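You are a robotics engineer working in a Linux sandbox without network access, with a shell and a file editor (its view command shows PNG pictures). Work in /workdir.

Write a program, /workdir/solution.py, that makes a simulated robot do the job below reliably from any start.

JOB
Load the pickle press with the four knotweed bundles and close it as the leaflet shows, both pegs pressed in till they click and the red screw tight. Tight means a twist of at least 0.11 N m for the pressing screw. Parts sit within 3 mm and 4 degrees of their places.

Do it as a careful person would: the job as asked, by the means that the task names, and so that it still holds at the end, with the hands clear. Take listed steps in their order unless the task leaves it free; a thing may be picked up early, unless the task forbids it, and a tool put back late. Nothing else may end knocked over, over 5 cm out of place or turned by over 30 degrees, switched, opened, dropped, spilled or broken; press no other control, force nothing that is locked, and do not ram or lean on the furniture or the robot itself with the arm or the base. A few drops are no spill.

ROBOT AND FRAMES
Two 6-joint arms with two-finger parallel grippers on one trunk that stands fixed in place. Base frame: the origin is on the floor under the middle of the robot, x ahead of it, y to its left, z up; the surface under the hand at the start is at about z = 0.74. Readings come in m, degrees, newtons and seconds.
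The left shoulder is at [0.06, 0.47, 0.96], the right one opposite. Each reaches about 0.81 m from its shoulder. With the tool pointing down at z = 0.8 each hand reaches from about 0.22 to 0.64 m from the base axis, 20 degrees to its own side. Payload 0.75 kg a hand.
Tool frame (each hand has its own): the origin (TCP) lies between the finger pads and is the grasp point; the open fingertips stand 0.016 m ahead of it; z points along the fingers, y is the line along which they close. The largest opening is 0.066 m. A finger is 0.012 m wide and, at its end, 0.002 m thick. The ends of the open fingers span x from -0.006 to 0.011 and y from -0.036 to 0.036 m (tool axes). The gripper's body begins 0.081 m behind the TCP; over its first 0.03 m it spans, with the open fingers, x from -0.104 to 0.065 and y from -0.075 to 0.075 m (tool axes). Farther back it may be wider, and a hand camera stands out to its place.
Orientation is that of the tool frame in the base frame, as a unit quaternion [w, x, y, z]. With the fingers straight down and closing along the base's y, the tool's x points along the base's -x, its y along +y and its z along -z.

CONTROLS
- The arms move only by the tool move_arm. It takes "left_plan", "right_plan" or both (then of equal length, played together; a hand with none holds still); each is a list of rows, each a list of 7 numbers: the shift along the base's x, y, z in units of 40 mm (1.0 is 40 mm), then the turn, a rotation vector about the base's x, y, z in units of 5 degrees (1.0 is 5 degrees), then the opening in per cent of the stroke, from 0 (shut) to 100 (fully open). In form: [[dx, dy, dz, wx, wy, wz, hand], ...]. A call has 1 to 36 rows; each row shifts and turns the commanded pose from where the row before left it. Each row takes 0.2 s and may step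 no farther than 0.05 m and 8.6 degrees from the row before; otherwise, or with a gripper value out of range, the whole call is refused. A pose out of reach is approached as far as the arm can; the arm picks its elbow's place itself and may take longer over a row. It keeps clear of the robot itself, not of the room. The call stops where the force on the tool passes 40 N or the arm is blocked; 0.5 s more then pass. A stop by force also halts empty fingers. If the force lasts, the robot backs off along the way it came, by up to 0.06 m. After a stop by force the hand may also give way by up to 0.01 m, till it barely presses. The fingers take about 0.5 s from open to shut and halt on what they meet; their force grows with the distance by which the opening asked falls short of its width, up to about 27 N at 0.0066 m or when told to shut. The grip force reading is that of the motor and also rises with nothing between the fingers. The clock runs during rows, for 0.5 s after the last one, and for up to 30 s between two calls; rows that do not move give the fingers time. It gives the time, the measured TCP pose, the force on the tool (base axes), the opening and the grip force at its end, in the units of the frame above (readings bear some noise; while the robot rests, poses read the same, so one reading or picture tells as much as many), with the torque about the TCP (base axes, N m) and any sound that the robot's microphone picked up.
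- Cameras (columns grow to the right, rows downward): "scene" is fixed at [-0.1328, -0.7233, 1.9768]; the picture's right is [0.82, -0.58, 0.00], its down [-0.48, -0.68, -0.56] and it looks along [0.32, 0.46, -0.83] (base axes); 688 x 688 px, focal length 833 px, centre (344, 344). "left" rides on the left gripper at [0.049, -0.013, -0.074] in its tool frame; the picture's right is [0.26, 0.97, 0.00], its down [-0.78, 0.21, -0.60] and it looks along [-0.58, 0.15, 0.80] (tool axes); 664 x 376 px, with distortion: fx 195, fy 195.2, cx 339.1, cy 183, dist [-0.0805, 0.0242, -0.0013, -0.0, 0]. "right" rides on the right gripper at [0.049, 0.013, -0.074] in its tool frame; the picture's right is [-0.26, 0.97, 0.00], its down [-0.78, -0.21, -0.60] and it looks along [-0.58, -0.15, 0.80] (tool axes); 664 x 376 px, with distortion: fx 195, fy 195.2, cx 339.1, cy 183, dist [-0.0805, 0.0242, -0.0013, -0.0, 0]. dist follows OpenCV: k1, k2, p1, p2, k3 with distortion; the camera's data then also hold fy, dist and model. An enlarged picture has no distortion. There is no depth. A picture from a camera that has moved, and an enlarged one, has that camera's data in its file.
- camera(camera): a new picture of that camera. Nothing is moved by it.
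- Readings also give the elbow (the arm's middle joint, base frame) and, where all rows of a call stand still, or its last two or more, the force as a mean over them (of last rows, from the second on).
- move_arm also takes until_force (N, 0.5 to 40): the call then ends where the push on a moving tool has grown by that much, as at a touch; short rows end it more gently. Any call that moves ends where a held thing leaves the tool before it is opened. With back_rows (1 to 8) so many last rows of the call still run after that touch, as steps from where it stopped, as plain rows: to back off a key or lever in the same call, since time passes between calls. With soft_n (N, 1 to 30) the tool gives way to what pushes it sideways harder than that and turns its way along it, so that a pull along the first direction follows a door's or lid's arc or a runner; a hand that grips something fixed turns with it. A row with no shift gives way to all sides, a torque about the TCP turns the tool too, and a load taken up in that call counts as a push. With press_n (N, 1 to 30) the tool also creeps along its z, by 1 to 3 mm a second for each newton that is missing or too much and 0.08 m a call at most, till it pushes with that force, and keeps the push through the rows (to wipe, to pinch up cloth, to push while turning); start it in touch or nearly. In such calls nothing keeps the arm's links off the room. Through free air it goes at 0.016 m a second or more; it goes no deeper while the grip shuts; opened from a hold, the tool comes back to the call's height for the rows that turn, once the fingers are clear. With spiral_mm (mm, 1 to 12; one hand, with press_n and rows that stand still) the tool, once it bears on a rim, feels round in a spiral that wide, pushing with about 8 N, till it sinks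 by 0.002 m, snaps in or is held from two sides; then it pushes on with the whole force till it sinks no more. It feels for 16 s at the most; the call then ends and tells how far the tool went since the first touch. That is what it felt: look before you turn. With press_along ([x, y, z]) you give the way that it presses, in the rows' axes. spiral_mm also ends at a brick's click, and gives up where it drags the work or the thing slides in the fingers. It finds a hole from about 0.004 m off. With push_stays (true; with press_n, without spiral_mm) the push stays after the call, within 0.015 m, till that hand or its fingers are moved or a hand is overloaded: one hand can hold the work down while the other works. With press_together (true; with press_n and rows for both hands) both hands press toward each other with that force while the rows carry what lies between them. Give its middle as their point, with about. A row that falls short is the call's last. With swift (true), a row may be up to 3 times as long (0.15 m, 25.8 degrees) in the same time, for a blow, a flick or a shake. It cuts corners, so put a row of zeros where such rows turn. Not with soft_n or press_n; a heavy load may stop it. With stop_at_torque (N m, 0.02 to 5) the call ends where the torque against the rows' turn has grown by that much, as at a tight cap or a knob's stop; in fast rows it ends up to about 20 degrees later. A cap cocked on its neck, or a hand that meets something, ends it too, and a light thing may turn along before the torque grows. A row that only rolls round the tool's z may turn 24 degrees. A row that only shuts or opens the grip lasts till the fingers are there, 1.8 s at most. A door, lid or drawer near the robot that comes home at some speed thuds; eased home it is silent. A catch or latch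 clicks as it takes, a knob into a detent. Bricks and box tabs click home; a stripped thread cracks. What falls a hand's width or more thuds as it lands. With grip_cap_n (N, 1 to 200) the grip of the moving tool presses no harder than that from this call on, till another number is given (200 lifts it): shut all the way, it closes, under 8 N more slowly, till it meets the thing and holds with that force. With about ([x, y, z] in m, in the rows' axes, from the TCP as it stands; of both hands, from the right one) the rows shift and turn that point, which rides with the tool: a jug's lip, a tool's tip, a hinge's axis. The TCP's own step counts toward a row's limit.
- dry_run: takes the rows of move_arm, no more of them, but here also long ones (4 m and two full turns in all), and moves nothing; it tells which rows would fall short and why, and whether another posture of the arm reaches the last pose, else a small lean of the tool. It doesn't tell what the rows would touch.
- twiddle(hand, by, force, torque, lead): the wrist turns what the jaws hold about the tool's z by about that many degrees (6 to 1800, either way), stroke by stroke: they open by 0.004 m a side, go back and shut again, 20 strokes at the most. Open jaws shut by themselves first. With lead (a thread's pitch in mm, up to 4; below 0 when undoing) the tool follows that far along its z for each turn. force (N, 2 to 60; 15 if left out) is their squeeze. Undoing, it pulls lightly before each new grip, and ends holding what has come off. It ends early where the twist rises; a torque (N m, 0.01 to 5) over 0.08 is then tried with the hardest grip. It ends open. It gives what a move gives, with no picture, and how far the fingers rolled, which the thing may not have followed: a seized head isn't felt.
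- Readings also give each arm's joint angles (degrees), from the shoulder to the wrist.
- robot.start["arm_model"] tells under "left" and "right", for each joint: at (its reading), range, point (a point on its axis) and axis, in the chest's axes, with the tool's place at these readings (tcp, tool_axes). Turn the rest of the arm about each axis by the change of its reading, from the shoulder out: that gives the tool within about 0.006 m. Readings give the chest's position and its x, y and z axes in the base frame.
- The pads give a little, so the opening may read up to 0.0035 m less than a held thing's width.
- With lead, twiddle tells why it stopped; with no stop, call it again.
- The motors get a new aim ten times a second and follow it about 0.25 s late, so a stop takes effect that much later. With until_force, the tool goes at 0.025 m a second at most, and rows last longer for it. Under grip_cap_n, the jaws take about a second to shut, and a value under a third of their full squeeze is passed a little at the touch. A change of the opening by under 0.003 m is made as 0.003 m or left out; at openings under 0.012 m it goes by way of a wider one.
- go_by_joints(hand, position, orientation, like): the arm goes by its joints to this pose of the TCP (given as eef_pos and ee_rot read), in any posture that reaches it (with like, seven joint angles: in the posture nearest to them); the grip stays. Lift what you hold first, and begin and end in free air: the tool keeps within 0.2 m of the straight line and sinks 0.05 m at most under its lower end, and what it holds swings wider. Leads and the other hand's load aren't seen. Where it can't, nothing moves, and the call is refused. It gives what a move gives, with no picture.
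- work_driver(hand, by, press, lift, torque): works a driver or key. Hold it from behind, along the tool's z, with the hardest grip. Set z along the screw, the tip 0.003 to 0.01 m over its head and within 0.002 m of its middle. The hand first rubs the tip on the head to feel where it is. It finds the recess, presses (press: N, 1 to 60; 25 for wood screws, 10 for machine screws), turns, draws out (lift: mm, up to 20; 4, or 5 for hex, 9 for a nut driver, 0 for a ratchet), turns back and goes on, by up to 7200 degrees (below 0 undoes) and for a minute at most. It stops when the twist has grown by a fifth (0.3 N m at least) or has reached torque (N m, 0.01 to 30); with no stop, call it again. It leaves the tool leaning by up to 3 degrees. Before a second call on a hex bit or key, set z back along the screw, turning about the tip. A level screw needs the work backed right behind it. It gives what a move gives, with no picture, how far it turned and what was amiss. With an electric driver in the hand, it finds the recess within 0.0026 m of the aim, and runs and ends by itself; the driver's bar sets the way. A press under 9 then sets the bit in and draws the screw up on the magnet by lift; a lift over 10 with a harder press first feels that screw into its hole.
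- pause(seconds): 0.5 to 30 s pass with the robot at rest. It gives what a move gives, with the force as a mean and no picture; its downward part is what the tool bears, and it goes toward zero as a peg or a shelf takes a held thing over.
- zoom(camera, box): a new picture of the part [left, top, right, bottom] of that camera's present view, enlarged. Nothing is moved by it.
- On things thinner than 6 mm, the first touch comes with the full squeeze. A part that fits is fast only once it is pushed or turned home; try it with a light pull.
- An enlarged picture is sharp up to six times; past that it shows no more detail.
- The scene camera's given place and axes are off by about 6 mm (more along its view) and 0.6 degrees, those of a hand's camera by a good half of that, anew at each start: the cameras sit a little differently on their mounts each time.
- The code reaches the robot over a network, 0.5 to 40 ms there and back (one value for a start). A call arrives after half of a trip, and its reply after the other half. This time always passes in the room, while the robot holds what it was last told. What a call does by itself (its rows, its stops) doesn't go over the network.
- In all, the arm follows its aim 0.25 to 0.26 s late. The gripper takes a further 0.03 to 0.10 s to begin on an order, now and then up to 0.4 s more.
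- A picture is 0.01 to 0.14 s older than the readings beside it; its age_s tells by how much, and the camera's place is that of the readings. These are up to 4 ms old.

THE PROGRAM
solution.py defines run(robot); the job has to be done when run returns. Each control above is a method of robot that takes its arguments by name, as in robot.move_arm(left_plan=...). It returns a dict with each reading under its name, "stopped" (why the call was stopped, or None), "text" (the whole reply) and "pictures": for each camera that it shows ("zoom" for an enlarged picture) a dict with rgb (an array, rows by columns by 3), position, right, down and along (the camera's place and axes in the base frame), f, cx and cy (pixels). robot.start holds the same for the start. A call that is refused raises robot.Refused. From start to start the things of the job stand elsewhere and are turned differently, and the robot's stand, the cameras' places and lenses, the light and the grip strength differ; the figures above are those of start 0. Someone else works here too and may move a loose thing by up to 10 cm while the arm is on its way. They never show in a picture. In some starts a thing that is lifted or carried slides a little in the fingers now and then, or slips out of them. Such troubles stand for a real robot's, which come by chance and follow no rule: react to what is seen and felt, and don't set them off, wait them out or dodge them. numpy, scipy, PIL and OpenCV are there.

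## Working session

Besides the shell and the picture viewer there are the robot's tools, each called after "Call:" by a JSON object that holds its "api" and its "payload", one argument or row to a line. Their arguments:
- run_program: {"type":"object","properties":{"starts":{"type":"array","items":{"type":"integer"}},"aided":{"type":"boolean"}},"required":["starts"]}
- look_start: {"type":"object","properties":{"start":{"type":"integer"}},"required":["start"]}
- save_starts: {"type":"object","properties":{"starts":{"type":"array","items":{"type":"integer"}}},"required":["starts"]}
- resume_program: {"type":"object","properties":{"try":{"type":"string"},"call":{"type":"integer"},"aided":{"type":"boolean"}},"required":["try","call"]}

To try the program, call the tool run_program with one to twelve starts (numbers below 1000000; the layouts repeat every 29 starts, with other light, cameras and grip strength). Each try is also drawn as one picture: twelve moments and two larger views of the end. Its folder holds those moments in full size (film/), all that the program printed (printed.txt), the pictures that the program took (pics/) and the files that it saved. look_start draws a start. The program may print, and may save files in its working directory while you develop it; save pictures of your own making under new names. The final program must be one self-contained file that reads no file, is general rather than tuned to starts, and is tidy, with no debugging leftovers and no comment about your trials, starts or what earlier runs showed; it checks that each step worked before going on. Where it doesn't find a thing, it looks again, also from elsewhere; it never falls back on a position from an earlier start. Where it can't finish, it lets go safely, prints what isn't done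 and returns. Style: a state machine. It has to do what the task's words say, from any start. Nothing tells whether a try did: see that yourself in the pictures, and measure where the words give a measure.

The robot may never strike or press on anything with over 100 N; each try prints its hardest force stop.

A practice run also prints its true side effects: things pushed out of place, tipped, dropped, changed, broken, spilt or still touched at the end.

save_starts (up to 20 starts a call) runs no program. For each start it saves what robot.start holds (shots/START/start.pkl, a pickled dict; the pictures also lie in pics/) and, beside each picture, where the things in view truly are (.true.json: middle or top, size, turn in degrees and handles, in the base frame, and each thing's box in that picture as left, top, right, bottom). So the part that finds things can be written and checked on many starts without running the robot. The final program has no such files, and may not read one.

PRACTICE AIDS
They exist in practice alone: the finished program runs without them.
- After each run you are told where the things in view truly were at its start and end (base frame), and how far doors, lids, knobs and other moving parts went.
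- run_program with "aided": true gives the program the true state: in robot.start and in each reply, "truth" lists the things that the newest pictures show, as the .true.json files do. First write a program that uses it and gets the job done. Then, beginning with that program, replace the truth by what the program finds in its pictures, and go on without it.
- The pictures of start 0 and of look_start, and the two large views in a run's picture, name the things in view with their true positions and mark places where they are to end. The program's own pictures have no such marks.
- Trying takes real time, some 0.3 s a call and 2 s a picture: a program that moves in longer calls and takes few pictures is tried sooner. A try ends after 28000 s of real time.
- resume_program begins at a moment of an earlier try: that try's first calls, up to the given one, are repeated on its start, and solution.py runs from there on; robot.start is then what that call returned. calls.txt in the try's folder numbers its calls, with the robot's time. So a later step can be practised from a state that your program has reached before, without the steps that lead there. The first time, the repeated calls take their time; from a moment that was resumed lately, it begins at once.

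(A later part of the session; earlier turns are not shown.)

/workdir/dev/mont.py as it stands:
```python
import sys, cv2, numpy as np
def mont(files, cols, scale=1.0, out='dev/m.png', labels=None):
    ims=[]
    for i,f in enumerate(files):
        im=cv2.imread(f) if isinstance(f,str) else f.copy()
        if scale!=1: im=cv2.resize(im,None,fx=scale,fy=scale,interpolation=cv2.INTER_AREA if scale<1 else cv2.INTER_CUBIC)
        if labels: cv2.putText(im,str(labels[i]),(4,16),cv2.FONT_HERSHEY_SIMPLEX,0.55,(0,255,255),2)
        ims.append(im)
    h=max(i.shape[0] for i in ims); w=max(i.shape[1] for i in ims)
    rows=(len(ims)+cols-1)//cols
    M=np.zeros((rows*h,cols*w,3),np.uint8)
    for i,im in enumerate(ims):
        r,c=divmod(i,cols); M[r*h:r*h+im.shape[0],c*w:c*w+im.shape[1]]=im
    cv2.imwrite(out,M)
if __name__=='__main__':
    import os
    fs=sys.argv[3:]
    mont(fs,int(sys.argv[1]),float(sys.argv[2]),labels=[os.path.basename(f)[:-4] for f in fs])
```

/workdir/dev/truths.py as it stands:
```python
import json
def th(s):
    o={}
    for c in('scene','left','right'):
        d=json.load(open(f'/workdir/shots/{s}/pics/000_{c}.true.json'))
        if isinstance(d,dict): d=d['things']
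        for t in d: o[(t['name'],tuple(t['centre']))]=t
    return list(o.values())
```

```bash
cd /workdir && python3 - <<'E'
import pickle,numpy as np
np.set_printoptions(precision=4,suppress=True,linewidth=170)
d=pickle.load(open('shots/3/start.pkl','rb'))
print(d.keys()); print(d['text'][:600])
m=d['arm_model']['left']
for k,v in m.items():
    if isinstance(v,list) and isinstance(v[0],dict):
        for j in v: print(j)
    else: print(k,v)
A=[]
for s in range(40):
    d=pickle.load(open(f'shots/{s}/start.pkl','rb'))
    A.append(np.r_[d['chest position'],np.ravel(d['chest axes'])[[1,2,5]],d['arm_model']['right']['joints'][1]['point'],d['left_eef_pos'],d['right_eef_pos']])
A=np.array(A); print(A.min(0)); print(A.max(0))
L=pickle.load(open('runs/010_start14/log.pkl','rb'))
for e in L: print({k:v for k,v in e['pic'].items() if k!='rgb'})
E
```

```text
dict_keys(['stopped', 'text', 'clock', 'left_eef_pos', 'left_ee_rot', 'left_ft_force', 'left_moment', 'left_width', 'left_grasp_force', 'left_joint angles', 'left_elbow', 'right_eef_pos', 'right_ee_rot', 'right_ft_force', 'right_moment', 'right_width', 'right_grasp_force', 'right_joint angles', 'right_elbow', 'chest position', 'chest axes', 'pictures', 'arm_model'])
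clock: 0.0
left_eef_pos: [0.3235, 0.1415, 1.0179]
left_ee_rot: [-0.004, 0.002, 1.0, 0.005]
left_ft_force: [-0.4, -0.1, 0.6]
left_moment: [0.02, 0.08, -0.01]
left_width: 0.0659
left_grasp_force: 0.0
left_joint angles: [51.3, 12.9, 0.0, 81.3, 0.0, 86.7, 51.0]
left_elbow: [0.1381, 0.373, 1.239]
right_eef_pos: [0.3377, -0.099, 1.0075]
right_ee_rot: [-0.005, -0.002, 1.0, -0.006]
right_ft_force: [-0.6, 0.1, 0.0]
right_moment: [0.04, 0.01, 0.03]
right_width: 0.0659
right_grasp_force: 0.1
right_joint angles: [53.2, 21.8, 0.0, 69.9, 0.1, 89.1, 52.9]
right_elbow: [0.16, -0.337, 1.216]
chest position: [-
at [51.25, 12.86, 0.01, 81.28, 0.05, 86.72, 51.01]
range [[-175.0, 175.0], [-104.0, 70.0], [0.0, 0.0], [2.0, 178.0], [-175.0, 175.0], [-105.0, 126.0], [-175.0, 175.0]]
point [[0.06, 0.47, -0.048], [0.06, 0.47, 0.0], [0.06, 0.47, 0.0], [0.1381, 0.3727, 0.2792], [0.263, 0.2171, 0.2648], [0.3254, 0.1393, 0.2576], [0.3243, 0.1405, 0.1528]]
axis [[0.0, 0.0, -1.0], [0.7799, 0.6259, 0.0], [0.0, 0.0, 0.0], [0.7799, 0.6259, 0.0], [-0.6243, 0.7779, 0.0722], [0.7799, 0.6259, -0.0008], [0.0101, -0.0113, 0.9999]]
slides [False, False, False, False, False, False, False]
tcp [0.3235, 0.1415, 0.0578]
tool_axes [[-1.0, 0.0033, 0.0093], [0.0034, 0.9999, 0.0112], [-0.0093, 0.0113, -0.9999]]Traceback (most recent call last):
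  File "<stdin>", line 13, in <module>
KeyError: 'joints'
```

```bash
cd /workdir && python3 - <<'E'
import pickle,numpy as np
np.set_printoptions(precision=4,suppress=True,linewidth=170)
A=[]
for s in range(40):
    d=pickle.load(open(f'shots/{s}/start.pkl','rb'))
    A.append(np.r_[d['chest position'],np.ravel(d['chest axes'])[[1,2,5]],d['arm_model']['right']['point'][1],d['left_eef_pos'],d['right_eef_pos']])
A=np.array(A); print(A.min(0)); print(A.max(0))
L=pickle.load(open('runs/010_start14/log.pkl','rb'))
for e in L[:2]: print({k:v for k,v in e['pic'].items() if k!='rgb'})
print(d['arm_model']['right']['axis'])
E
cat runs/010_start14/calls.txt | cut -c1-250; sed -n 1,5p runs/009_start4/printed.txt
```

```text
[-0.0003 -0.0002  0.9598  0.      0.      0.      0.06   -0.47    0.      0.2629  0.0807  0.9707  0.2587 -0.289   0.9705]
[ 0.0002  0.0002  0.9603  0.0004  0.      0.      0.06   -0.47    0.      0.3919  0.2797  1.0993  0.4093 -0.0474  1.0962]
{'position': array([0.3957, 0.0267, 1.0251]), 'right': array([-0.2455,  0.9678, -0.0551]), 'down': array([0.5986, 0.196 , 0.7767]), 'along': array([ 0.7625,  0.1577, -0.6274]), 'f': 184.3, 'cx': 336.8, 'cy': 182.0, 'age_s': 0.133}
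{'position': array([0.3957, 0.0267, 1.0251]), 'right': array([-0.2455,  0.9678, -0.0551]), 'down': array([0.5986, 0.196 , 0.7767]), 'along': array([ 0.7625,  0.1577, -0.6274]), 'f': 1078.3, 'cx': 636.5, 'cy': -40.2, 'age_s': 0.139}
[[0.0, 0.0, 1.0], [-0.774, 0.6332, 0.0], [0.0, 0.0, 0.0], [-0.774, 0.6332, 0.0], [0.6295, 0.7694, 0.1083], [-0.7739, 0.6333, -0.0013], [-0.0091, -0.0132, -0.9999]]
1 2.6 s move_arm
2 5.3 s move_arm
3 5.3 s zoom
4 5.4 s zoom
5 5.4 s zoom
6 5.5 s zoom
[-41.30861401 -30.25412132   0.          59.74587868 -41.30861401] [41.3, -2.8, 0.0, 122.7, 0.1, 59.9, 41.4]
[-26. -38.   0.  52. -28.] [26.5, 2.1, 0.0, 124.5, 0.7, 52.9, 27.7]
[-23. -29. -39.  73.   3.] [22.7, 23.0, 0.0, 96.6, 39.1, 72.4, -1.9]
[-32. -26.   0.  64. -28.] [31.8, 22.4, 0.0, 95.0, 0.6, 63.7, 27.7]
[-27. -33.  -3.  75.  29.] [27.2, 19.2, 0.0, 104.1, 4.5, 75.8, -29.4]
```

```bash
cd /workdir && cat > src/a_geometry.py <<'E'
import cv2
import numpy as np
from scipy.spatial.transform import Rotation

MM = 0.001
X, Y, UP = np.eye(3)


# ---------------------------------------------------------------- poses

def norm(v):
    return np.linalg.norm(v, axis=-1)


def unit(v):
    v = np.asarray(v, float)
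    return v / np.maximum(norm(v), 1e-12)[..., None]


def turn(vector):
    """Rotation matrix of a rotation vector in radians."""
    return cv2.Rodrigues(np.asarray(vector, float).reshape(3, 1))[0]


def turn_vector(rot):
    return Rotation.from_matrix(rot).as_rotvec()


def pose(rot=None, at=(0.0, 0.0, 0.0)):
    out = np.eye(4)
    if rot is not None:
        out[:3, :3] = rot
    out[:3, 3] = at
    return out


def shift(x=0.0, y=0.0, z=0.0):
    """The pose that only shifts, by so many millimetres."""
    return pose(at=np.array([x, y, z]) * MM)


def spin(axis, degrees):
    """The pose that only turns."""
    return pose(turn(unit(axis) * np.radians(degrees)))


def moved(t, by):
    out = np.array(t)
    out[..., :3, 3] += by
    return out


def turned(t, axis, degrees):
    """A pose turned about its own origin, round an axis of the outer frame."""
    return pose(spin(axis, degrees)[:3, :3] @ t[:3, :3], t[:3, 3])


def nudged(t, twist):
    """A pose shifted by twist[:3] and turned about its own origin by twist[3:]."""
    return pose(turn(twist[3:]) @ t[:3, :3], t[:3, 3] + twist[:3])


def twist_to(a, b):
    """The twist that nudges pose a to pose b."""
    return np.r_[b[:3, 3] - a[:3, 3], turn_vector(b[:3, :3] @ a[:3, :3].T)]


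def inverse(t):
    return pose(t[:3, :3].T, -t[:3, :3].T @ t[:3, 3])


def apply(t, points):
    return np.asarray(points, float) @ np.swapaxes(t[..., :3, :3], -1, -2) + (
        t[:3, 3] if t.ndim == 2 else t[..., None, :3, 3])


def yaw_of(t):
    return np.degrees(np.arctan2(t[1, 0], t[0, 0]))


def angle_between(a, b):
    return np.degrees(np.arccos(np.clip((unit(a) * unit(b)).sum(-1), -1.0, 1.0)))


def align(a, b):
    """The smallest rotation that takes direction a to direction b."""
    return spin(np.cross(a, b) + 1e-12, angle_between(a, b))[:3, :3]


def gap(a, b):
    """Distance (m) and angle (degrees) between two poses."""
    twist = twist_to(a, b)
    return norm(twist[:3]), np.degrees(norm(twist[3:]))


def blend(a, b, share):
    return nudged(a, share * twist_to(a, b))


def spread(along, about, axes=None):
    """Covariance of a twist, from deviations in mm along and in degrees about three axes."""
    sigma = np.r_[np.broadcast_to(along, 3) * MM, np.radians(np.broadcast_to(about, 3))]
    frame = np.kron(np.eye(2), np.eye(3) if axes is None else axes[:3, :3])
    return frame @ np.diag(sigma ** 2) @ frame.T
E
cat > src/b_shapes.py <<'E'


# ---------------------------------------------------------------- shapes (sizes in mm)

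TABLE = 0.74
BOARD_TOP = TABLE + 8 * MM


def block(x, y, z):
    """Corners of a box. A single number stands for the range from minus to plus that."""
    x, y, z = [(-side, side) if np.isscalar(side) else side for side in (x, y, z)]
    return np.array([[a, b, c] for a in x for b in y for c in z]) * MM


def ring(radius, z, x=0.0, y=0.0, corners=36):
    angle = np.arange(corners) * 2 * np.pi / corners
    return np.column_stack([x + radius * np.cos(angle), y + radius * np.sin(angle),
                            np.full(corners, z)]) * MM


def rod(radius, z, x=0.0, y=0.0, corners=36):
    return np.vstack([ring(radius, end, x, y, corners) for end in z])


class Shape:
    """What a kind of thing looks like and what room it takes.

    tone: weights of the log colours in which it stands out from its surroundings
    solids: convex pieces whose union gives its outline; holes: dark rings on its upper faces
    rest: its pose when it lies on a surface at height 0; period: yaw after which it looks the same
    unseen: pieces that take room but show no outline
    """

    def __init__(self, tone, solids, holes=(), rest=np.eye(4), period=180, unseen=()):
        self.tone, self.solids, self.holes = tone, solids, holes
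        self.rest, self.period = rest, period
        self.boxes = np.array([[piece.min(0), piece.max(0)] for piece in [*solids, *unseen]])
        self.opaque = self.boxes[:len(solids)]
        self.points = np.vstack(solids)
        self.radius = norm(self.points).max()


WHITE, DARK = (1 / 3, 1 / 3, 1 / 3), (-1 / 3, -1 / 3, -1 / 3)
GREEN, RED, STALK, WOOD = (-1, 1, 0), (0.5, -0.5, 0), (0.1, 0.7, -0.8), (0.7, -0.5, -0.7)

LUG = 96


def tub_walls(z):
    return [block(84, (50, 54), z), block(84, (-54, -50), z),
            block((80, 84), 54, z), block((-84, -80), 54, z)]


def bundle_hull():
    """Seven stalks in a hexagon, lying along y."""
    angles = np.radians(np.arange(0, 360, 60))
    stalks = [rod(5, (-44, 44), 10 * np.cos(a), 10 * np.sin(a), 12) for a in angles]
    return apply(spin(X, 90), np.vstack(stalks))


TUB = Shape(WHITE, tub_walls((61, 66)) + [block((84, 108), 16, (52.5, 66)), block((-108, -84), 16, (52.5, 66))],
            [ring(4.75, 66, x) for x in (-LUG, LUG)], unseen=tub_walls((0, 61)) + [block(84, 54, (0, 4))])
GRID = Shape(WHITE, [block(78, 48, (3, 6.5)), block(6, 20, (6.5, 26))])
PLATE = Shape(WHITE, [block(78, 48, (0, 4.5)), rod(14, (4.5, 21))])
LID = Shape(GREEN, [block(84, 54, (5.4, 11)), block(108, 16, (5.4, 11)), rod(19, (11, 27))],
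            [ring(5.1, 11, x) for x in (-LUG, LUG)] + [ring(8.3, 27)])
BUNDLE = Shape(STALK, [bundle_hull()], rest=shift(z=13.66))
PEG = Shape(WHITE, [rod(10, (-7.5, 7.5)), rod(4.5, (-23.5, -7.5))], rest=shift(z=10) @ spin(X, 90), period=360)
SCREW = Shape(RED, [rod(13, (-9, 9)), block(28, 6, 8), rod(8, (-40, -9))],
              rest=shift(z=13) @ spin(X, 90), period=360)
BUNDLE_BOARD = Shape(WOOD, [block(125, 110, (0, 8))])
PRESS_BOARD = Shape(WOOD, [block(160, 115, (0, 8))], period=360)
LEAFLET = Shape(WHITE, [np.array([[x, y, z] for x in (-210, 210) for y, z in ((-96, 0), (0, 265))]) * MM], period=360)


def fingers(width, length=60.0, margin=0.0):
    """The two fingers in the tool frame at an opening (m), from their tips back by length."""
    pieces = []
    for side in (1, -1):
        corners = []
        for back in (-margin, length):
            inner = width / 2 / MM
            for x in (-2.1 - 0.32 * back - margin, 7.7 + 0.218 * back + margin):
                for y in (inner + 0.083 * back - margin, inner + 1.64 + 0.4 * back + margin):
                    corners.append([x, side * y, 16 - back])
        pieces.append(np.array(corners) * MM)
    return pieces
E
cat > src/c_vision.py <<'E'


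# ---------------------------------------------------------------- pictures

def camera_pose(picture):
    axes = np.column_stack([picture["right"], picture["down"], picture["along"]])
    left, _, right = np.linalg.svd(axes)
    return pose(left @ right, picture["position"])


def cross2(a, b):
    return a[..., 0] * b[..., 1] - a[..., 1] * b[..., 0]


class View:
    """A picture without distortion, and the pose of its camera."""

    NEAR = 0.008

    def __init__(self, rgb, focal, centre, camera):
        self.rgb, self.focal, self.centre, self.camera = rgb, focal, np.asarray(centre, float), camera
        self.size = np.array(rgb.shape[1::-1])
        self.log = np.log(cv2.GaussianBlur(rgb.astype(np.float32), (0, 0), 0.8) + 12)
        self.hidden = np.zeros(rgb.shape[:2], np.uint8)
        self.blockers = []
        self.tones = {}

    @classmethod
    def of(cls, picture, camera):
        return cls(picture["rgb"], picture["f"], (picture["cx"] - 0.5, picture["cy"] - 0.5), camera)

    def tone(self, weights):
        if weights not in self.tones:
            self.tones[weights] = self.log @ np.float32(weights)
        return self.tones[weights]

    def pixels(self, seen):
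        """Pixels of points given in the camera's frame."""
        return seen[..., :2] / np.maximum(seen[..., 2:], 1e-4) * self.focal + self.centre

    def project(self, points):
        return self.pixels(apply(inverse(self.camera), points))

    def inside(self, pixels, border=0):
        return ((pixels >= border) & (pixels <= self.size - 1 - border)).all(-1)

    def hull(self, seen):
        """Corners of the outline of a convex piece, in the camera's frame."""
        front, behind = seen[seen[:, 2] >= self.NEAR], seen[seen[:, 2] < self.NEAR]
        if len(front) == 0:
            return None
        if len(behind):
            share = (front[:, None, 2:] - self.NEAR) / (front[:, None, 2:] - behind[None, :, 2:])
            seen = np.vstack([front, (front[:, None] + share * (behind[None] - front[:, None])).reshape(-1, 3)])
        return seen[cv2.convexHull(self.pixels(seen).astype(np.float32), returnPoints=False)[:, 0]]

    def cover(self, solids, at):
        """The mask of what these pieces cover."""
        mask = np.zeros_like(self.hidden)
        for piece in solids:
            corners = self.hull(apply(inverse(self.camera) @ at, piece))
            if corners is not None:
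                fixed = np.round(np.clip(self.pixels(corners), -1e5, 1e5) * 8).astype(np.int32)
                cv2.fillConvexPoly(mask, fixed, 1, shift=3)
        return mask

    def hide(self, solids, at):
        self.hidden |= cv2.dilate(self.cover(solids, at), np.ones((5, 5), np.uint8))

    def blocked(self, points):
        """Which points lie behind one of the blockers, given as (pose, boxes)."""
        hit = np.zeros(len(points), bool)
        for at, boxes in self.blockers:
            eye = apply(inverse(at), self.camera[:3, 3])
            rays = (apply(inverse(at), points) - eye)[:, None, None] + 1e-9
            shares = (boxes - eye) / rays
            enter, leave = shares.min(2).max(2), shares.max(2).min(2)
            hit |= ((enter < leave) & (leave > 0) & (enter < 0.98)).any(1)
        return hit

    def _walk(self, corners, spacing):
        """Evenly spaced points along a hull, with their outward normals in the picture."""
        pixels = self.pixels(corners)
        steps = np.roll(pixels, -1, 0) - pixels
        lengths = norm(steps) + 1e-9
        starts = np.r_[0, np.cumsum(lengths)]
        at = np.arange(spacing / 2, starts[-1], max(spacing, starts[-1] / 4000))
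        i = np.searchsorted(starts, at, "right") - 1
        share, ends = (at - starts[i]) / lengths[i], np.roll(corners, -1, 0)
        share = share * corners[i, 2] / (share * corners[i, 2] + (1 - share) * ends[i, 2])
        normals = np.column_stack([steps[:, 1], -steps[:, 0]]) / lengths[:, None]
        return corners[i] + share[:, None] * (ends[i] - corners[i]), normals[i]

    def outline(self, shape, at, spacing=4.0, whole=False):
        """Visible points of a thing's outline (camera frame), their normals, and which are on holes."""
        relative = inverse(self.camera) @ at
        hulls = [h for h in (self.hull(apply(relative, piece)) for piece in shape.solids) if h is not None]
        parts = [np.zeros((0, 6))]
        for corners in hulls:
            seen, normals = self._walk(corners, spacing)
            outside = self.pixels(seen) + 1.5 * normals
            keep = np.ones(len(seen), bool)
            for other in hulls:
                if other is not corners:
                    polygon = self.pixels(other)
                    keep &= (cross2(np.roll(polygon, -1, 0) - polygon, outside[:, None] - polygon) < 0).any(1)
            parts.append(np.column_stack([seen, normals, np.zeros(len(seen))])[keep])
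        for hole in shape.holes:
            seen = apply(relative, hole)
            if relative[:3, 2] @ unit(seen.mean(0)) < -0.3 and seen[:, 2].min() > self.NEAR:
                seen, normals = self._walk(self.hull(seen), spacing)
                parts.append(np.column_stack([seen, -normals, np.ones(len(seen))]))
        rows = np.vstack(parts)
        if not whole:
            rows = rows[self.inside(self.pixels(rows[:, :3]), 4)]
            x, y = np.round(self.pixels(rows[:, :3])).astype(int).T
            rows = rows[self.hidden[y, x] == 0]
            rows = rows[~self.blocked(apply(self.camera, rows[:, :3]))]
        return rows[:, :3], rows[:, 3:5], rows[:, 5] > 0

    def edges(self, tone, seen, normals, on_hole, reach):
        """Offset along each normal of the likeliest step down in tone, and that step's strength."""
        steps = np.arange(-int(reach) - 3, int(reach) + 4, dtype=np.float32)
        line = self.pixels(seen)[:, None] + steps[None, :, None] * normals[:, None]
        sideways = np.column_stack([-normals[:, 1], normals[:, 0]])[:, None]
        profile = 0
        for side in (-1, 1, 0):
            grid = (line + side * sideways).astype(np.float32)
            values = [cv2.remap(self.tone(t), grid, None, cv2.INTER_LINEAR, borderMode=cv2.BORDER_REPLICATE)
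                      for t in (tone, WHITE)]
            profile = profile + np.where(on_hole[:, None], values[1], values[0]) / 3
        fall = profile[:, :-2] - profile[:, 2:]
        before, here, after, steps = fall[:, :-2], fall[:, 1:-1], fall[:, 2:], steps[2:-2]
        peak = (here >= before) & (here > after)
        peak &= cv2.remap(self.hidden, grid, None, cv2.INTER_NEAREST)[:, 2:-2] == 0
        merit = peak * np.sqrt(np.clip(here, 0, 0.3)) * np.exp(-0.5 * (steps / (0.8 * reach + 1)) ** 2)
        best = (np.arange(len(seen)), merit.argmax(1))
        bend = np.minimum(before - 2 * here + after, -1e-9)[best]
        offsets = steps[best[1]] + np.clip(0.5 * (before - after)[best] / bend, -0.5, 0.5)
        return offsets, np.where(merit[best] > 0, here[best], 0)

    def gradients(self, seen, normals, pivot):
        """How far each outline point moves along its normal for a twist of the thing about pivot."""
        depth = seen[:, 2:]
        push = self.focal / depth * np.column_stack([normals, -(normals * seen[:, :2]).sum(1) / depth[:, 0]])
        push = push @ self.camera[:3, :3].T
        return np.column_stack([push, np.cross(apply(self.camera, seen) - pivot, push)])

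    def colour(self, shape, at):
        """Log colours of the pixels that a thing covers."""
        mask = cv2.erode(self.cover(shape.solids, at), np.ones((3, 3), np.uint8))
        return self.log[(mask > 0) & (self.hidden == 0)]


class Fit:
    """A thing's outline laid on the edges in some views, starting from a guess near its expected pose.

    twist: from the expected pose to the one found; covariance: of that twist
    match: share of the visible outline that lies on edges; shown: share of the outline that is visible
    """

    REACHES = (12, 8, 5, 3, 2, 2)
    FAINT = 0.03
    INDEPENDENT_POINTS = 40

    def __init__(self, views, shape, expected, prior, guess=None):
        self.twist = np.zeros(6) if guess is None else twist_to(expected, guess)
        self.covariance, self.match, self.shown = prior, 0.0, 0.0
        self.pose = nudged(expected, self.twist)
        stiffness = np.linalg.inv(prior)
        for reach in self.REACHES:
            rows = [self._rows(view, shape, reach) for view in views]
            slopes, offsets, strengths = (np.concatenate(column) for column in zip(*rows))
            if len(offsets) < 8:
                return
            trust = np.clip(strengths / 0.12, 0, 1) * (strengths > self.FAINT)
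            trust *= min(0.5, self.INDEPENDENT_POINTS / len(offsets))
            step = np.zeros(6)
            for scale in reach / np.array([1, 2, 3, 4, 4]):
                weights = trust / (1 + ((offsets - slopes @ step) / max(scale, 1.0)) ** 2) ** 2
                information = slopes.T @ (slopes * weights[:, None]) + stiffness
                step = np.linalg.solve(information, slopes.T @ (weights * offsets) - stiffness @ self.twist)
            self.pose = nudged(self.pose, step)
            self.twist = twist_to(expected, self.pose)
        self.covariance = np.linalg.inv(information)
        self.match = np.mean((strengths > self.FAINT) & (abs(offsets - slopes @ step) < 1.5))
        self.shown = len(offsets) / max(len(view.outline(shape, self.pose, whole=True)[0]) for view in views)
        self.surprise = np.sqrt(self.twist @ stiffness @ self.twist)

    def _rows(self, view, shape, reach):
        seen, normals, on_hole = view.outline(shape, self.pose)
        if len(seen) == 0:
            return np.zeros((0, 6)), np.zeros(0), np.zeros(0)
        return (view.gradients(seen, normals, self.pose[:3, 3]),
                *view.edges(shape.tone, seen, normals, on_hole, reach))


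class Sweep:
    """Scores a shape's outline against a view's edges at every place of a lattice on a plane."""

    DIRECTIONS = 24
    UNSEEN = 0.2

    def __init__(self, view, shape, step, distance):
        self.view, self.shape, self.step = view, shape, step
        self.scale = min(1.0, 1.5 * distance / (step * view.focal))
        size = np.maximum(np.round(view.size * self.scale).astype(int), 8)
        self.scale = size / view.size
        tone = cv2.GaussianBlur(cv2.resize(view.tone(shape.tone), size, interpolation=cv2.INTER_AREA), (0, 0), 0.8)
        dx, dy = cv2.Sobel(tone, -1, 1, 0) / 4, cv2.Sobel(tone, -1, 0, 1) / 4
        strength = np.hypot(dx, dy) + 0.04
        hidden = cv2.resize(view.hidden * 255, size, interpolation=cv2.INTER_AREA) > 0
        self.answers = []
        for angle in np.arange(self.DIRECTIONS) * 2 * np.pi / self.DIRECTIONS:
            answer = (np.maximum(-(dx * np.cos(angle) + dy * np.sin(angle)) / strength, 0) ** 3).astype(np.float32)
            answer[hidden] = self.UNSEEN
            self.answers.append(answer)

    def scores(self, at, axes, cells, points=48):
        """Mean answer for the pose shifted by -cells..cells steps along each of two axes."""
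        view, size = self.view, 2 * cells + 1
        extent = np.ptp(view.project(apply(at, self.shape.points)), axis=0).sum()
        seen, normals, on_hole = view.outline(self.shape, at, np.clip(extent / points, 1, 50), whole=True)
        seen, normals = seen[~on_hole], normals[~on_hole]
        total = np.zeros((size, size), np.float32)
        if len(seen) == 0:
            return total
        pick = np.linspace(0, len(seen) - 1, min(points, len(seen))).astype(int)
        centre = (view.centre + 0.5) * self.scale - 0.5
        lens = np.array([[view.focal * self.scale[0], 0, centre[0]],
                         [0, view.focal * self.scale[1], centre[1]], [0, 0, 1]])
        strides = lens @ view.camera[:3, :3].T @ np.transpose(axes) * self.step
        corners = seen[pick] @ lens.T - cells * strides.sum(1)
        kinds = np.round(np.arctan2(normals[pick, 1], normals[pick, 0]) / (2 * np.pi) * self.DIRECTIONS).astype(int)
        for corner, kind in zip(corners, kinds % self.DIRECTIONS):
            total += cv2.warpPerspective(self.answers[kind], np.column_stack([strides, corner]), (size, size),
                                         flags=cv2.INTER_LINEAR | cv2.WARP_INVERSE_MAP, borderValue=self.UNSEEN)
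        return total / len(pick)

    def peaks(self, poses, axes, span, count=1):
        """The best (score, pose) at separate places within span of any of the poses."""
        cells = int(np.ceil(span / self.step))
        scores = np.array([self.scores(at, axes, cells) for at in poses])
        best, found = scores.max(0), []
        for _ in range(count):
            row, column = np.unravel_index(best.argmax(), best.shape)
            offset = (np.array([column, row]) - cells) * self.step @ np.array(axes)
            found.append((best[row, column], moved(poses[scores[:, row, column].argmax()], offset)))
            cv2.circle(best, (int(column), int(row)), int(np.ceil(0.015 / self.step)), 0, -1)
        return found
E
cat > dev/base.py <<'E'
"""loads the src modules into one namespace for offline tests"""
import glob, sys, pickle, time
sys.path.insert(0,'/workdir/dev')
def load(upto='z',ns=None):
    for f in sorted(glob.glob('/workdir/src/?_*.py')):
        if f.split('/')[-1][0]<=upto: exec(compile(open(f).read(),f,'exec'),ns)
load('z',globals())
np.set_printoptions(precision=2,suppress=True,linewidth=170)
from mont import mont
from truths import th
KIND={'pickle press tub':TUB,'drain grid':GRID,'pressing plate':PLATE,'pickle press lid':LID,'knotweed bundle':BUNDLE,'locking peg':PEG,'pressing screw':SCREW,'knotweed bundle board':BUNDLE_BOARD,'pickle press board':PRESS_BOARD,'pickle press leaflet':LEAFLET}
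def truth_pose(t):
    sh=KIND[t['name']]; R=spin(UP,t['yaw'])
    if t['tilt']>45 and sh is not BUNDLE: R=R@spin(X,t['tilt'])
    T=moved(R,np.array(t['centre']))
    if sh is BUNDLE: return T
    if sh is PEG: return T@shift(z=8)
    if sh is SCREW: return T@shift(z=15.5)
    return T@shift(z=-t['size'][2]*500)
def draw(v,items,im=None,col=(0,0,255),sp=3):
    im=v.rgb[...,::-1].copy() if im is None else im
    for sh,T in items:
        P,n,hole=v.outline(sh,T,sp)
        for x,y in np.round(v.pixels(P)).astype(int): im[y,x]=col
    return im
E
cat > dev/t1.py <<'E'
from base import *
ims=[]
for s in (1,3,13,6):
    d=pickle.load(open(f'shots/{s}/start.pkl','rb')); p=d['pictures']['scene']; v=View.of(p,camera_pose(p))
    T=th(s); items=[(KIND[t['name']],truth_pose(t)) for t in T]
    # align the camera by the lid and boards
    for n in ('pickle press lid',):
        t=[t for t in T if t['name']==n][0]; at=truth_pose(t)
        t0=time.time(); sc,g=Sweep(v,LID,.002,1.4).peaks([turned(at,UP,a) for a in(-3,0,3)],(X,Y),.04)[0]; t1=time.time()
        f=Fit([v],LID,at,spread((20,20,1),(.5,.5,1)),g); print(sc,f.match,f.shown,f.twist*1000,t1-t0,time.time()-t1)
        v.camera=at@inverse(f.pose)@v.camera
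    ims.append(draw(v,items,sp=2))
mont(ims,2,1.3)
E
python3 dev/t1.py
```

```text
0.65639275 0.9661016949152542 1.0 [-1.93 11.58  0.26  3.63 -3.36  4.91] 0.13448262214660645 0.01008296012878418
0.46697628 0.8541666666666666 1.0 [-8.79  5.44 -0.08  0.97  0.76 -2.89] 0.13416528701782227 0.009230613708496094
0.60999674 1.0 1.0 [ 9.17 17.31 -0.18  6.14  1.54 -1.47] 0.13256454467773438 0.009387969970703125
0.6260011 1.0 1.0 [ -3.83 -19.2   -0.17  -2.28   4.66   2.45] 0.13625860214233398 0.009503364562988281
```

View /workdir/dev/m.png

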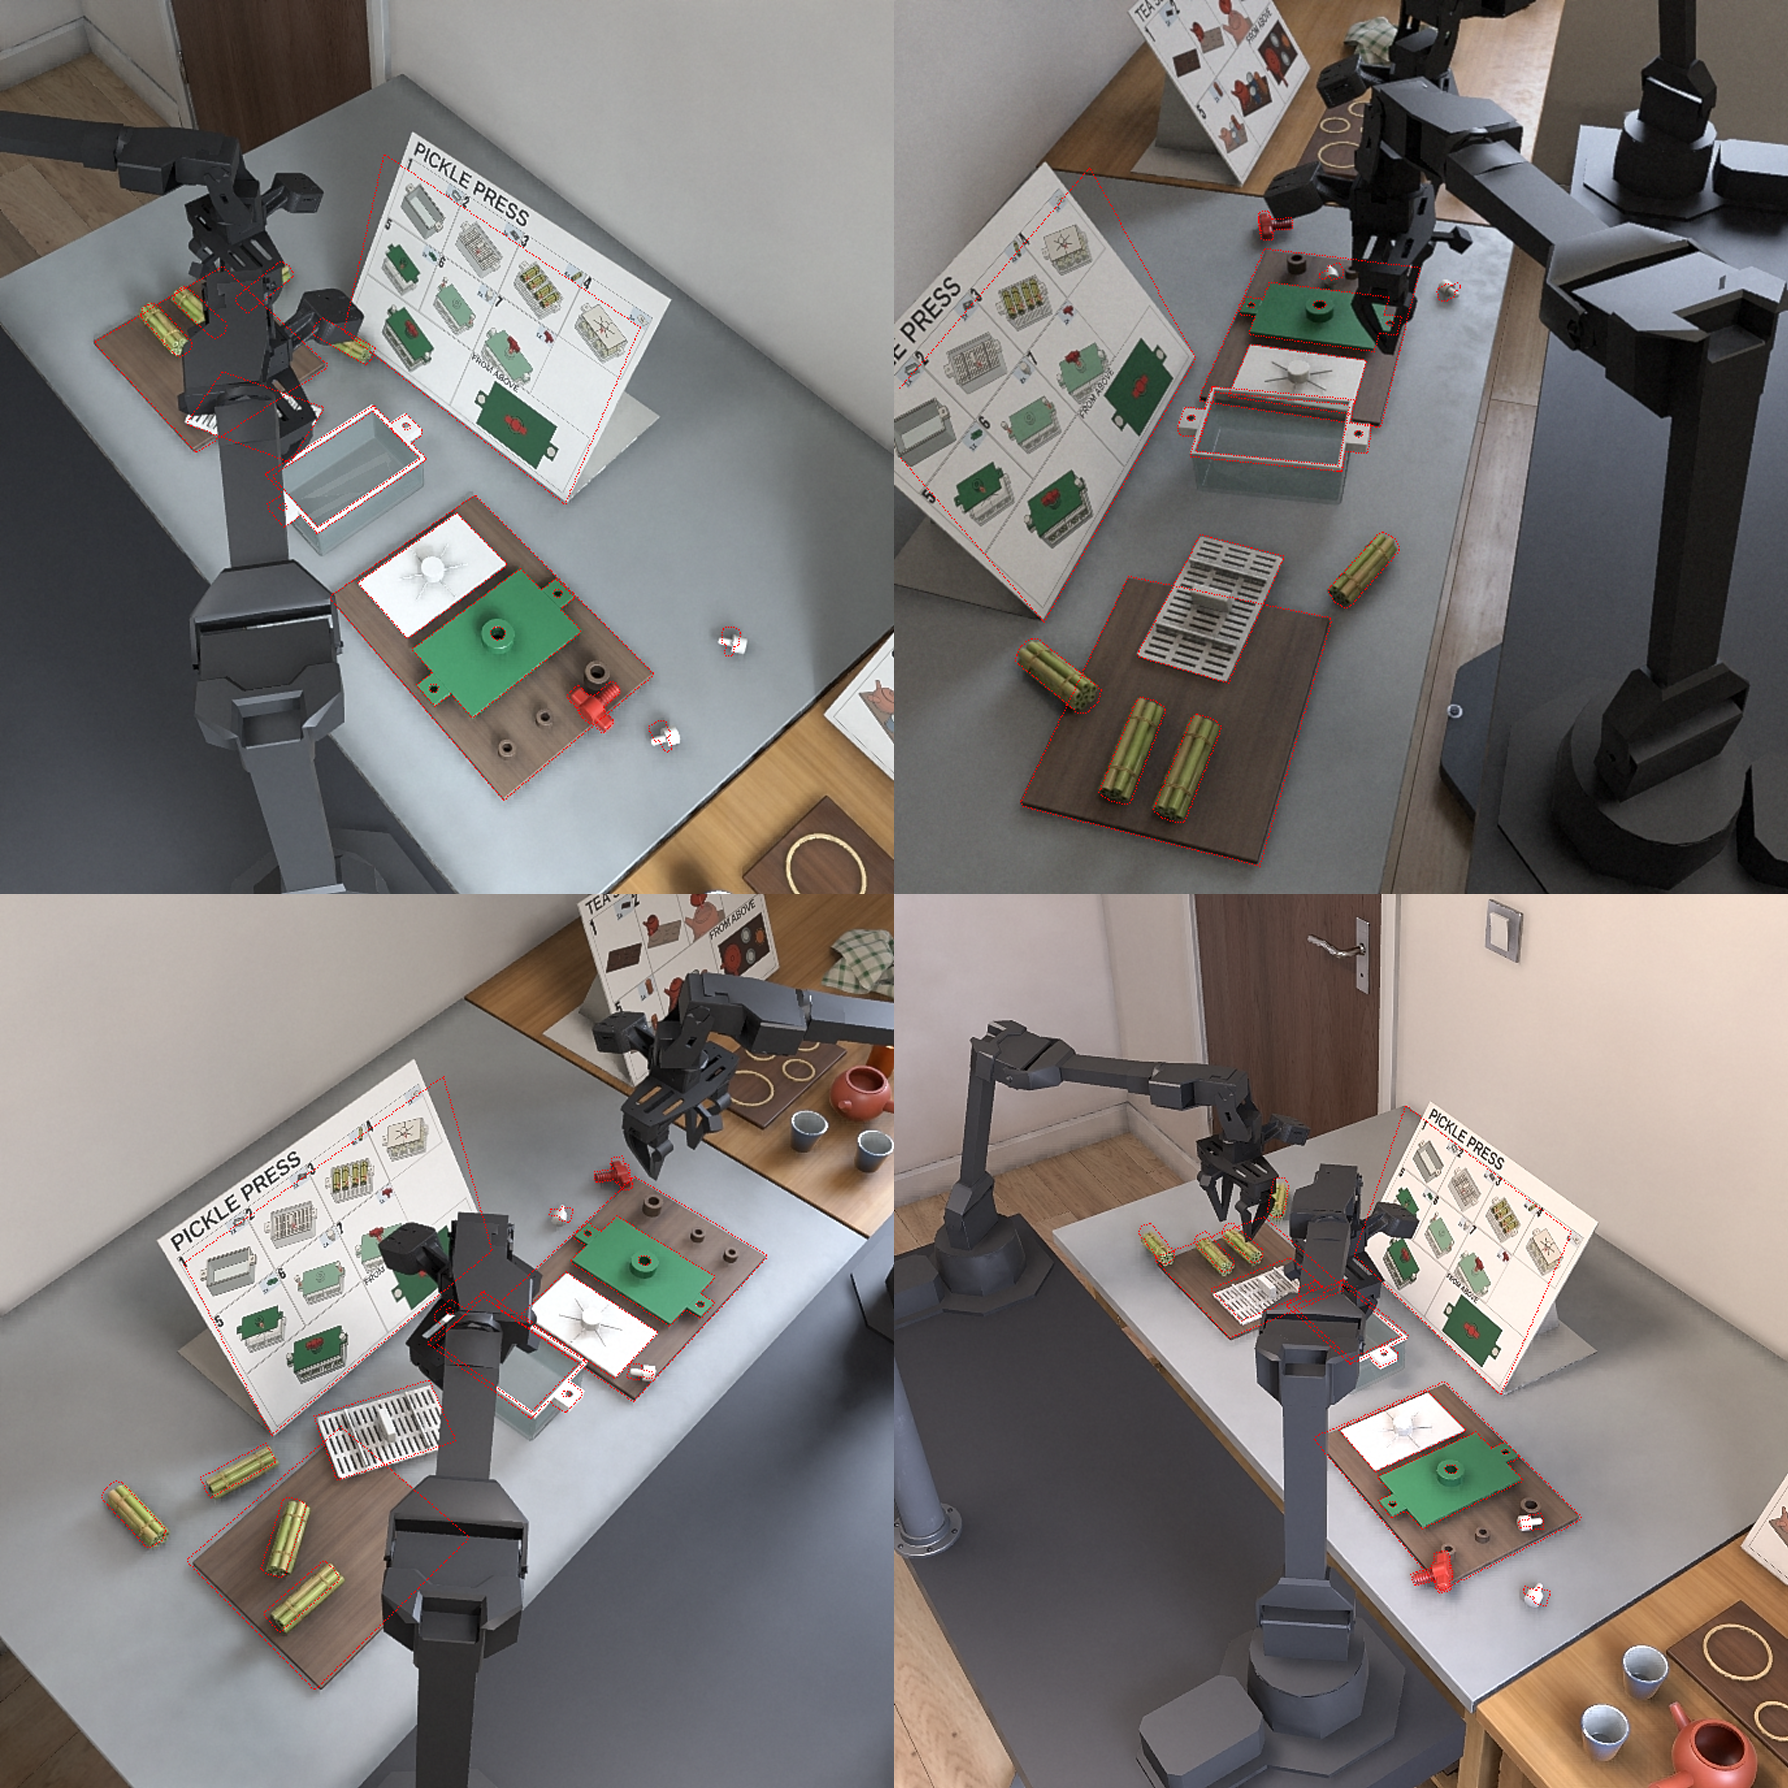

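```bash
cd /workdir && cat > dev/t2.py <<'E'
from base import *
ims=[]
def rect(v,at,x,y,z,k=4):
    xs,ys=np.meshgrid(np.arange(x[0],x[1],1/k),np.arange(y[0],y[1],1/k))
    g=v.project(apply(at,np.stack([xs,ys,0*xs+z],-1).reshape(-1,3)*MM)).reshape(*xs.shape,2).astype(np.float32)
    im=cv2.remap(v.rgb[...,::-1].copy(),g,None,cv2.INTER_CUBIC)
    for a in range(-200,200,20):
        if x[0]<=a<x[1]: im[::4,int((a-x[0])*k)]=(0,255,255); cv2.putText(im,str(a),(int((a-x[0])*k)+2,12),0,.4,(0,255,255))
        if y[0]<=a<y[1]: im[int((a-y[0])*k),::4]=(0,255,255); cv2.putText(im,str(a),(2,int((a-y[0])*k)-2),0,.4,(0,255,255))
    return im
for s in (1,13,16,0):
    d=pickle.load(open(f'shots/{s}/start.pkl','rb')); p=d['pictures']['scene']; v=View.of(p,camera_pose(p))
    T=th(s); at=truth_pose([t for t in T if t['name']=='pickle press lid'][0])
    sc,g=Sweep(v,LID,.002,1.4).peaks([at],(X,Y),.04)[0]
    f=Fit([v],LID,at,spread((20,20,1),(.5,.5,1)),g); v.camera=at@inverse(f.pose)@v.camera
    b=truth_pose([t for t in T if t['name']=='pickle press board'][0])
    ims.append(rect(v,b,(70,170),(-115,115),28,3))
    for t in T:
        if 'leaflet' in t['name']:
            at=truth_pose(t); best=[]
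            for y1 in range(20,60,3):
              for y0 in (-96,):
                sh=Shape(WHITE,[np.array([[x,y,z] for x in(-210,210) for y,z in((y0,0),(y1,265))])*MM])
                f=Fit([v],sh,at,spread((8,8,3),(.2,.2,1))); best.append((round(f.match,2),y1,round(f.surprise,1)))
            print(s,sorted(best)[-4:])
mont(ims,4,1)
E
python3 dev/t2.py
```

```text
1 [(np.float64(0.77), 59, np.float64(1.5)), (np.float64(0.78), 56, np.float64(0.6)), (np.float64(0.96), 50, np.float64(2.4)), (np.float64(0.96), 53, np.float64(1.9))]
13 [(np.float64(0.85), 41, np.float64(1.2)), (np.float64(0.89), 47, np.float64(1.4)), (np.float64(0.89), 50, np.float64(0.8)), (np.float64(0.9), 53, np.float64(0.8))]
0 [(np.float64(0.8), 59, np.float64(0.9)), (np.float64(0.82), 50, np.float64(1.9)), (np.float64(0.88), 53, np.float64(1.7)), (np.float64(0.88), 56, np.float64(1.1))]
```

View /workdir/dev/m.png

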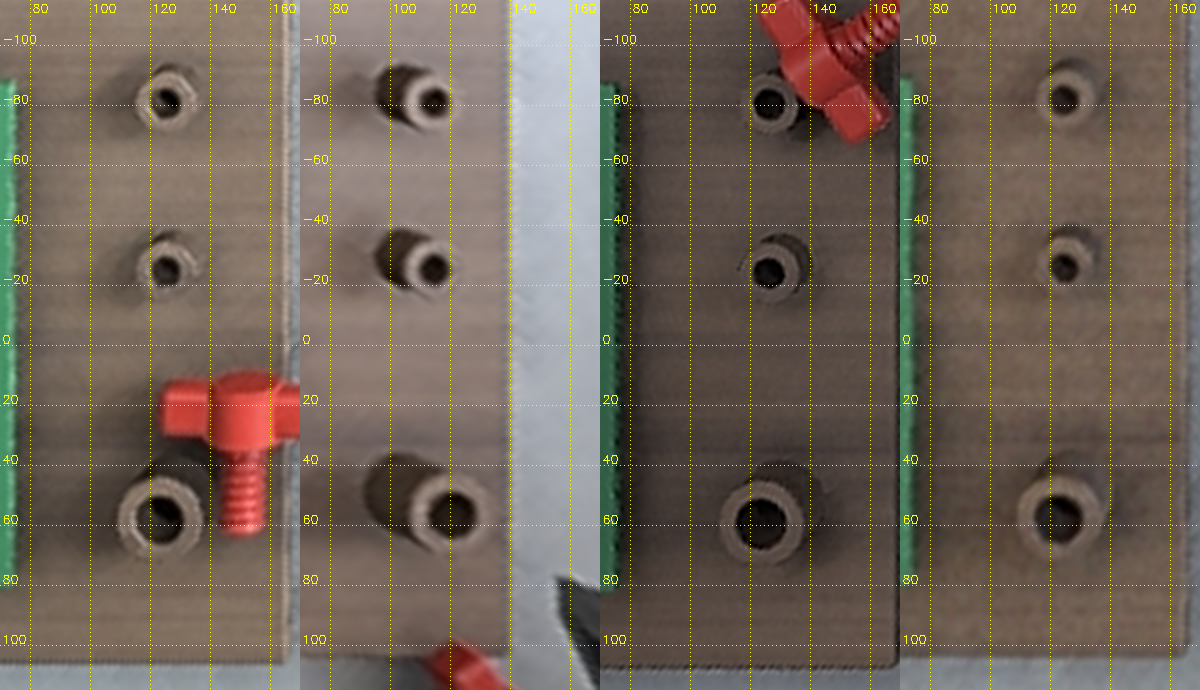

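```bash
cd /workdir && python3 - <<'E'
import re
s=open('src/b_shapes.py').read()
s=s.replace('''PRESS_BOARD = Shape(WOOD, [block(160, 115, (0, 8))], period=360)
LEAFLET = Shape(WHITE, [np.array([[x, y, z] for x in (-210, 210) for y, z in ((-96, 0), (0, 265))]) * MM], period=360)
''','''SOCKETS = ((-82, 9.5, 4.8, 23), (-26, 9.5, 4.8, 23), (57, 14, 8.3, 28))
PRESS_BOARD = Shape(WOOD, [block(160, 115, (0, 8))], [ring(bore, top, 123, y) for y, _, bore, top in SOCKETS],
                    period=360, unseen=[rod(radius, (8, top), 123, y) for y, radius, _, top in SOCKETS])
LEAFLET = Shape(WHITE, [apply(LEAFLET_FACE, block(210, (0, 303), (-2, 0)))], period=360)
''').replace('''LUG = 96
''','''LUG = 96
LEAFLET_FACE = shift(y=-96) @ spin(X, 61)
''')
open('src/b_shapes.py','w').write(s)
E
cat > src/d_arm.py <<'E'


# ---------------------------------------------------------------- arms

class Setback(Exception):
    """A step did not go as planned."""


class Arm:
    """One arm. Postures are (waist, upper arm's rise, elbow bend, forearm roll, wrist pitch, wrist roll) in degrees.

    All poses here are in terms of the arm's readings. Its joints stick, so each is aimed past its
    goal by the band of its friction, on the side towards which it moves.
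    """

    UPPER_ARM, FOREARM, HAND = 0.3059, 0.300, 0.1997
    OPEN = 0.066
    LOWEST = np.array([-170, 14, 22, -165, 14, -170])
    HIGHEST = np.array([170, 170, 158, 165, 120, 170])
    BANDS = np.array([0.15, 0.5, 0.3, 0.3, 0.2, 0.25])

    def __init__(self, robot, side):
        self.robot, self.side = robot, side
        self.shoulder = np.add(robot.start["chest position"], robot.start["arm_model"][side]["point"][1])
        self.bands = self.BANDS.copy()
        self.sounds = ""
        self.note(robot.start)
        self.opening = self.width
        self.resync()

    def postures(self, poses):
        """Postures for tool poses; not a number where a pose is out of reach."""
        across, along = poses[..., :3, 0], poses[..., :3, 2]
        wrist = poses[..., :3, 3] - self.HAND * along - self.shoulder
        reach, upper, fore = norm(wrist), self.UPPER_ARM, self.FOREARM
        with np.errstate(invalid="ignore"):
            rise = np.arcsin(wrist[..., 2] / reach)
            up = rise + np.arccos((reach ** 2 + upper ** 2 - fore ** 2) / (2 * reach * upper))
            down = rise - np.arccos((reach ** 2 + fore ** 2 - upper ** 2) / (2 * reach * fore))
        waist = np.arctan2(wrist[..., 1], wrist[..., 0])
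        ahead, left, above = self._forearm_axes(waist, down)
        roll = np.arctan2((along * left).sum(-1), -(along * above).sum(-1))
        pitch = np.arccos(np.clip((along * ahead).sum(-1), -1, 1))
        hinge = np.cos(roll)[..., None] * left + np.sin(roll)[..., None] * above
        twist = np.arctan2((across * hinge).sum(-1), -(across * np.cross(along, hinge)).sum(-1))
        return np.degrees(np.stack([waist, up, up - down, roll, pitch, twist], -1))

    @staticmethod
    def _forearm_axes(waist, rise):
        ahead = np.stack([np.cos(rise) * np.cos(waist), np.cos(rise) * np.sin(waist), np.sin(rise)], -1)
        left = np.stack([-np.sin(waist), np.cos(waist), 0 * waist], -1)
        return ahead, left, np.cross(ahead, left)

    def joints(self, postures):
        """Places of the elbow and the wrist."""
        waist, up, bend = np.moveaxis(np.radians(postures)[..., :3], -1, 0)
        elbow = self.shoulder + self.UPPER_ARM * self._forearm_axes(waist, up)[0]
        return elbow, elbow + self.FOREARM * self._forearm_axes(waist, up - bend)[0]

    def poses(self, postures):
        waist, up, bend, roll, pitch, twist = np.moveaxis(np.radians(postures), -1, 0)
        ahead, left, above = self._forearm_axes(waist, up - bend)
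        roll, pitch, twist = roll[..., None], pitch[..., None], twist[..., None]
        hinge = np.cos(roll) * left + np.sin(roll) * above
        along = np.cos(pitch) * ahead + np.sin(pitch) * np.cross(hinge, ahead)
        across = np.sin(twist) * hinge - np.cos(twist) * np.cross(along, hinge)
        out = np.zeros(np.shape(waist) + (4, 4))
        out[..., :3, :] = np.stack([across, np.cross(along, across), along,
                                    self.joints(postures)[1] + self.HAND * along], -1)
        out[..., 3, 3] = 1
        return out

    def slack(self, postures):
        """Degrees left to the nearest joint limit; negative where a posture is not to be had."""
        return np.nan_to_num(np.minimum(postures - self.LOWEST, self.HIGHEST - postures).min(-1), nan=-99)

    def note(self, reply):
        w, x, y, z = reply[self.side + "_ee_rot"]
        self.tool = pose(Rotation.from_quat([x, y, z, w]).as_matrix(), reply[self.side + "_eef_pos"])
        self.posture = self.postures(self.tool)
        self.width = reply[self.side + "_width"]
        self.force = np.array(reply[self.side + "_ft_force"])
        self.moment = np.array(reply[self.side + "_moment"])
        self.reply = reply

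    def resync(self):
        """Take the present posture as the one asked for, as after a stop."""
        self.aim, self.goal, self.sides = self.posture.copy(), self.posture.copy(), np.zeros(6)

    def _row(self, before, after):
        step = twist_to(before, after)
        return [*(step[:3] / 0.04).tolist(), *(np.degrees(step[3:]) / 5).tolist(),
                float(np.clip(100 * self.opening / self.OPEN, 0, 100))]

    def _play(self, rows, **guards):
        for first in range(0, len(rows), 36):
            self.note(self.robot.move_arm(**{self.side + "_plan": rows[first:first + 36]}, **guards))
            if self.reply["stopped"]:
                self.resync()
                return False
        return True

    def follow(self, path, pace=0.03, rest=0, **guards):
        """Go through postures, at most pace metres a row. Tells whether it got through unstopped."""
        aims = [self.aim]
        for posture in path:
            distance, angle = gap(self.poses(self.goal), self.poses(posture))
            count = int(max(1.2 * distance / pace, angle / 5, abs(posture - self.goal).max() / 7)) + 1
            step = (posture - self.goal) / count
            sides = np.where(abs(step) * count > 0.04, np.sign(step), self.sides)
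            start = aims[-1] + (sides - self.sides) * self.bands
            aims += [start + step * (i + 1) for i in range(count)]
            self.goal, self.sides = np.array(posture), sides
        self.aim = aims[-1]
        poses = self.poses(np.array(aims + aims[-1:] * rest))
        return self._play([self._row(a, b) for a, b in zip(poses, poses[1:])], **guards)

    def line(self, target, pace=0.02, **guards):
        """Go straight to a pose from the pose last asked for."""
        start = self.poses(self.goal)
        distance, angle = gap(start, target)
        count = int(max(distance / (0.8 * pace), angle / 4)) + 1
        path = self.postures(np.array([blend(start, target, (i + 1) / count) for i in range(count)]))
        if self.slack(path).min() < -6:
            raise Setback(f"the {self.side} arm cannot follow the way")
        return self.follow(path, pace, **guards)

    def settle(self, within=0.4 * MM, tries=6):
        """In free air, bring the readings to the pose last asked for."""
        goal = self.goal
        for _ in range(tries):
            distance, angle = gap(self.tool, self.poses(goal))
            if distance < within and angle < within / MM:
                break
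            self.goal, sides = self.posture, self.sides
            if not self.follow([goal], rest=1):
                raise Setback(f"the {self.side} arm was stopped")
            short = (goal - self.posture) * self.sides * (sides == -self.sides)
            self.bands = np.clip(self.bands + 0.3 * short, 0.3 * self.BANDS, 2 * self.BANDS)

    def lag(self):
        """How far the tool is held back from the pose last asked for."""
        return self.poses(self.goal)[:3, 3] - self.tool[:3, 3]

    def grip(self, opening):
        self.opening = min(opening, self.OPEN)
        self._play([self._row(self.tool, self.tool)] * 2)
        return self.width
E
cat > solution.py <<'E'
import sys; sys.path.insert(0,'/workdir/dev')
from base import *
DOWN=spin(Y,180)
def run(robot):
    rng=np.random.default_rng(0)
    for side,s in(('left',1),('right',-1)):
        a=Arm(robot,side); print(side,gap(a.poses(a.posture),a.tool))
        for k,T in enumerate((moved(spin(UP,-40*s)@DOWN,[.42,s*.1,.92]),moved(spin(UP,-20*s)@spin(Y,-50)@DOWN,[.42,s*.03,.93]),moved(DOWN,[.36,s*.35,.86]))):
            q=a.postures(T); a.follow([q]); print(' q',q,'lag',a.lag()*1000)
            for i in range(7):
                d=rng.normal(size=3)*[1,3,1,6,2,1,15][i]*MM; T=moved(T,d); a.line(T,rest=1); e0=norm(a.lag())*1000; c=a.reply['clock']
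                a.settle(); print('   d %.1f first %.2f final %.2f ang %.2f t %.1f'%(norm(d)*1000,e0,norm(a.lag())*1000,gap(a.tool,T)[1],a.reply['clock']-c),a.bands,a.force)
        a.follow([a.postures(moved(spin(UP,-60*s)@DOWN,[.15,s*.25,1.0]))])
    print(a.reply['text'])
E
```

```text
(no output)
```

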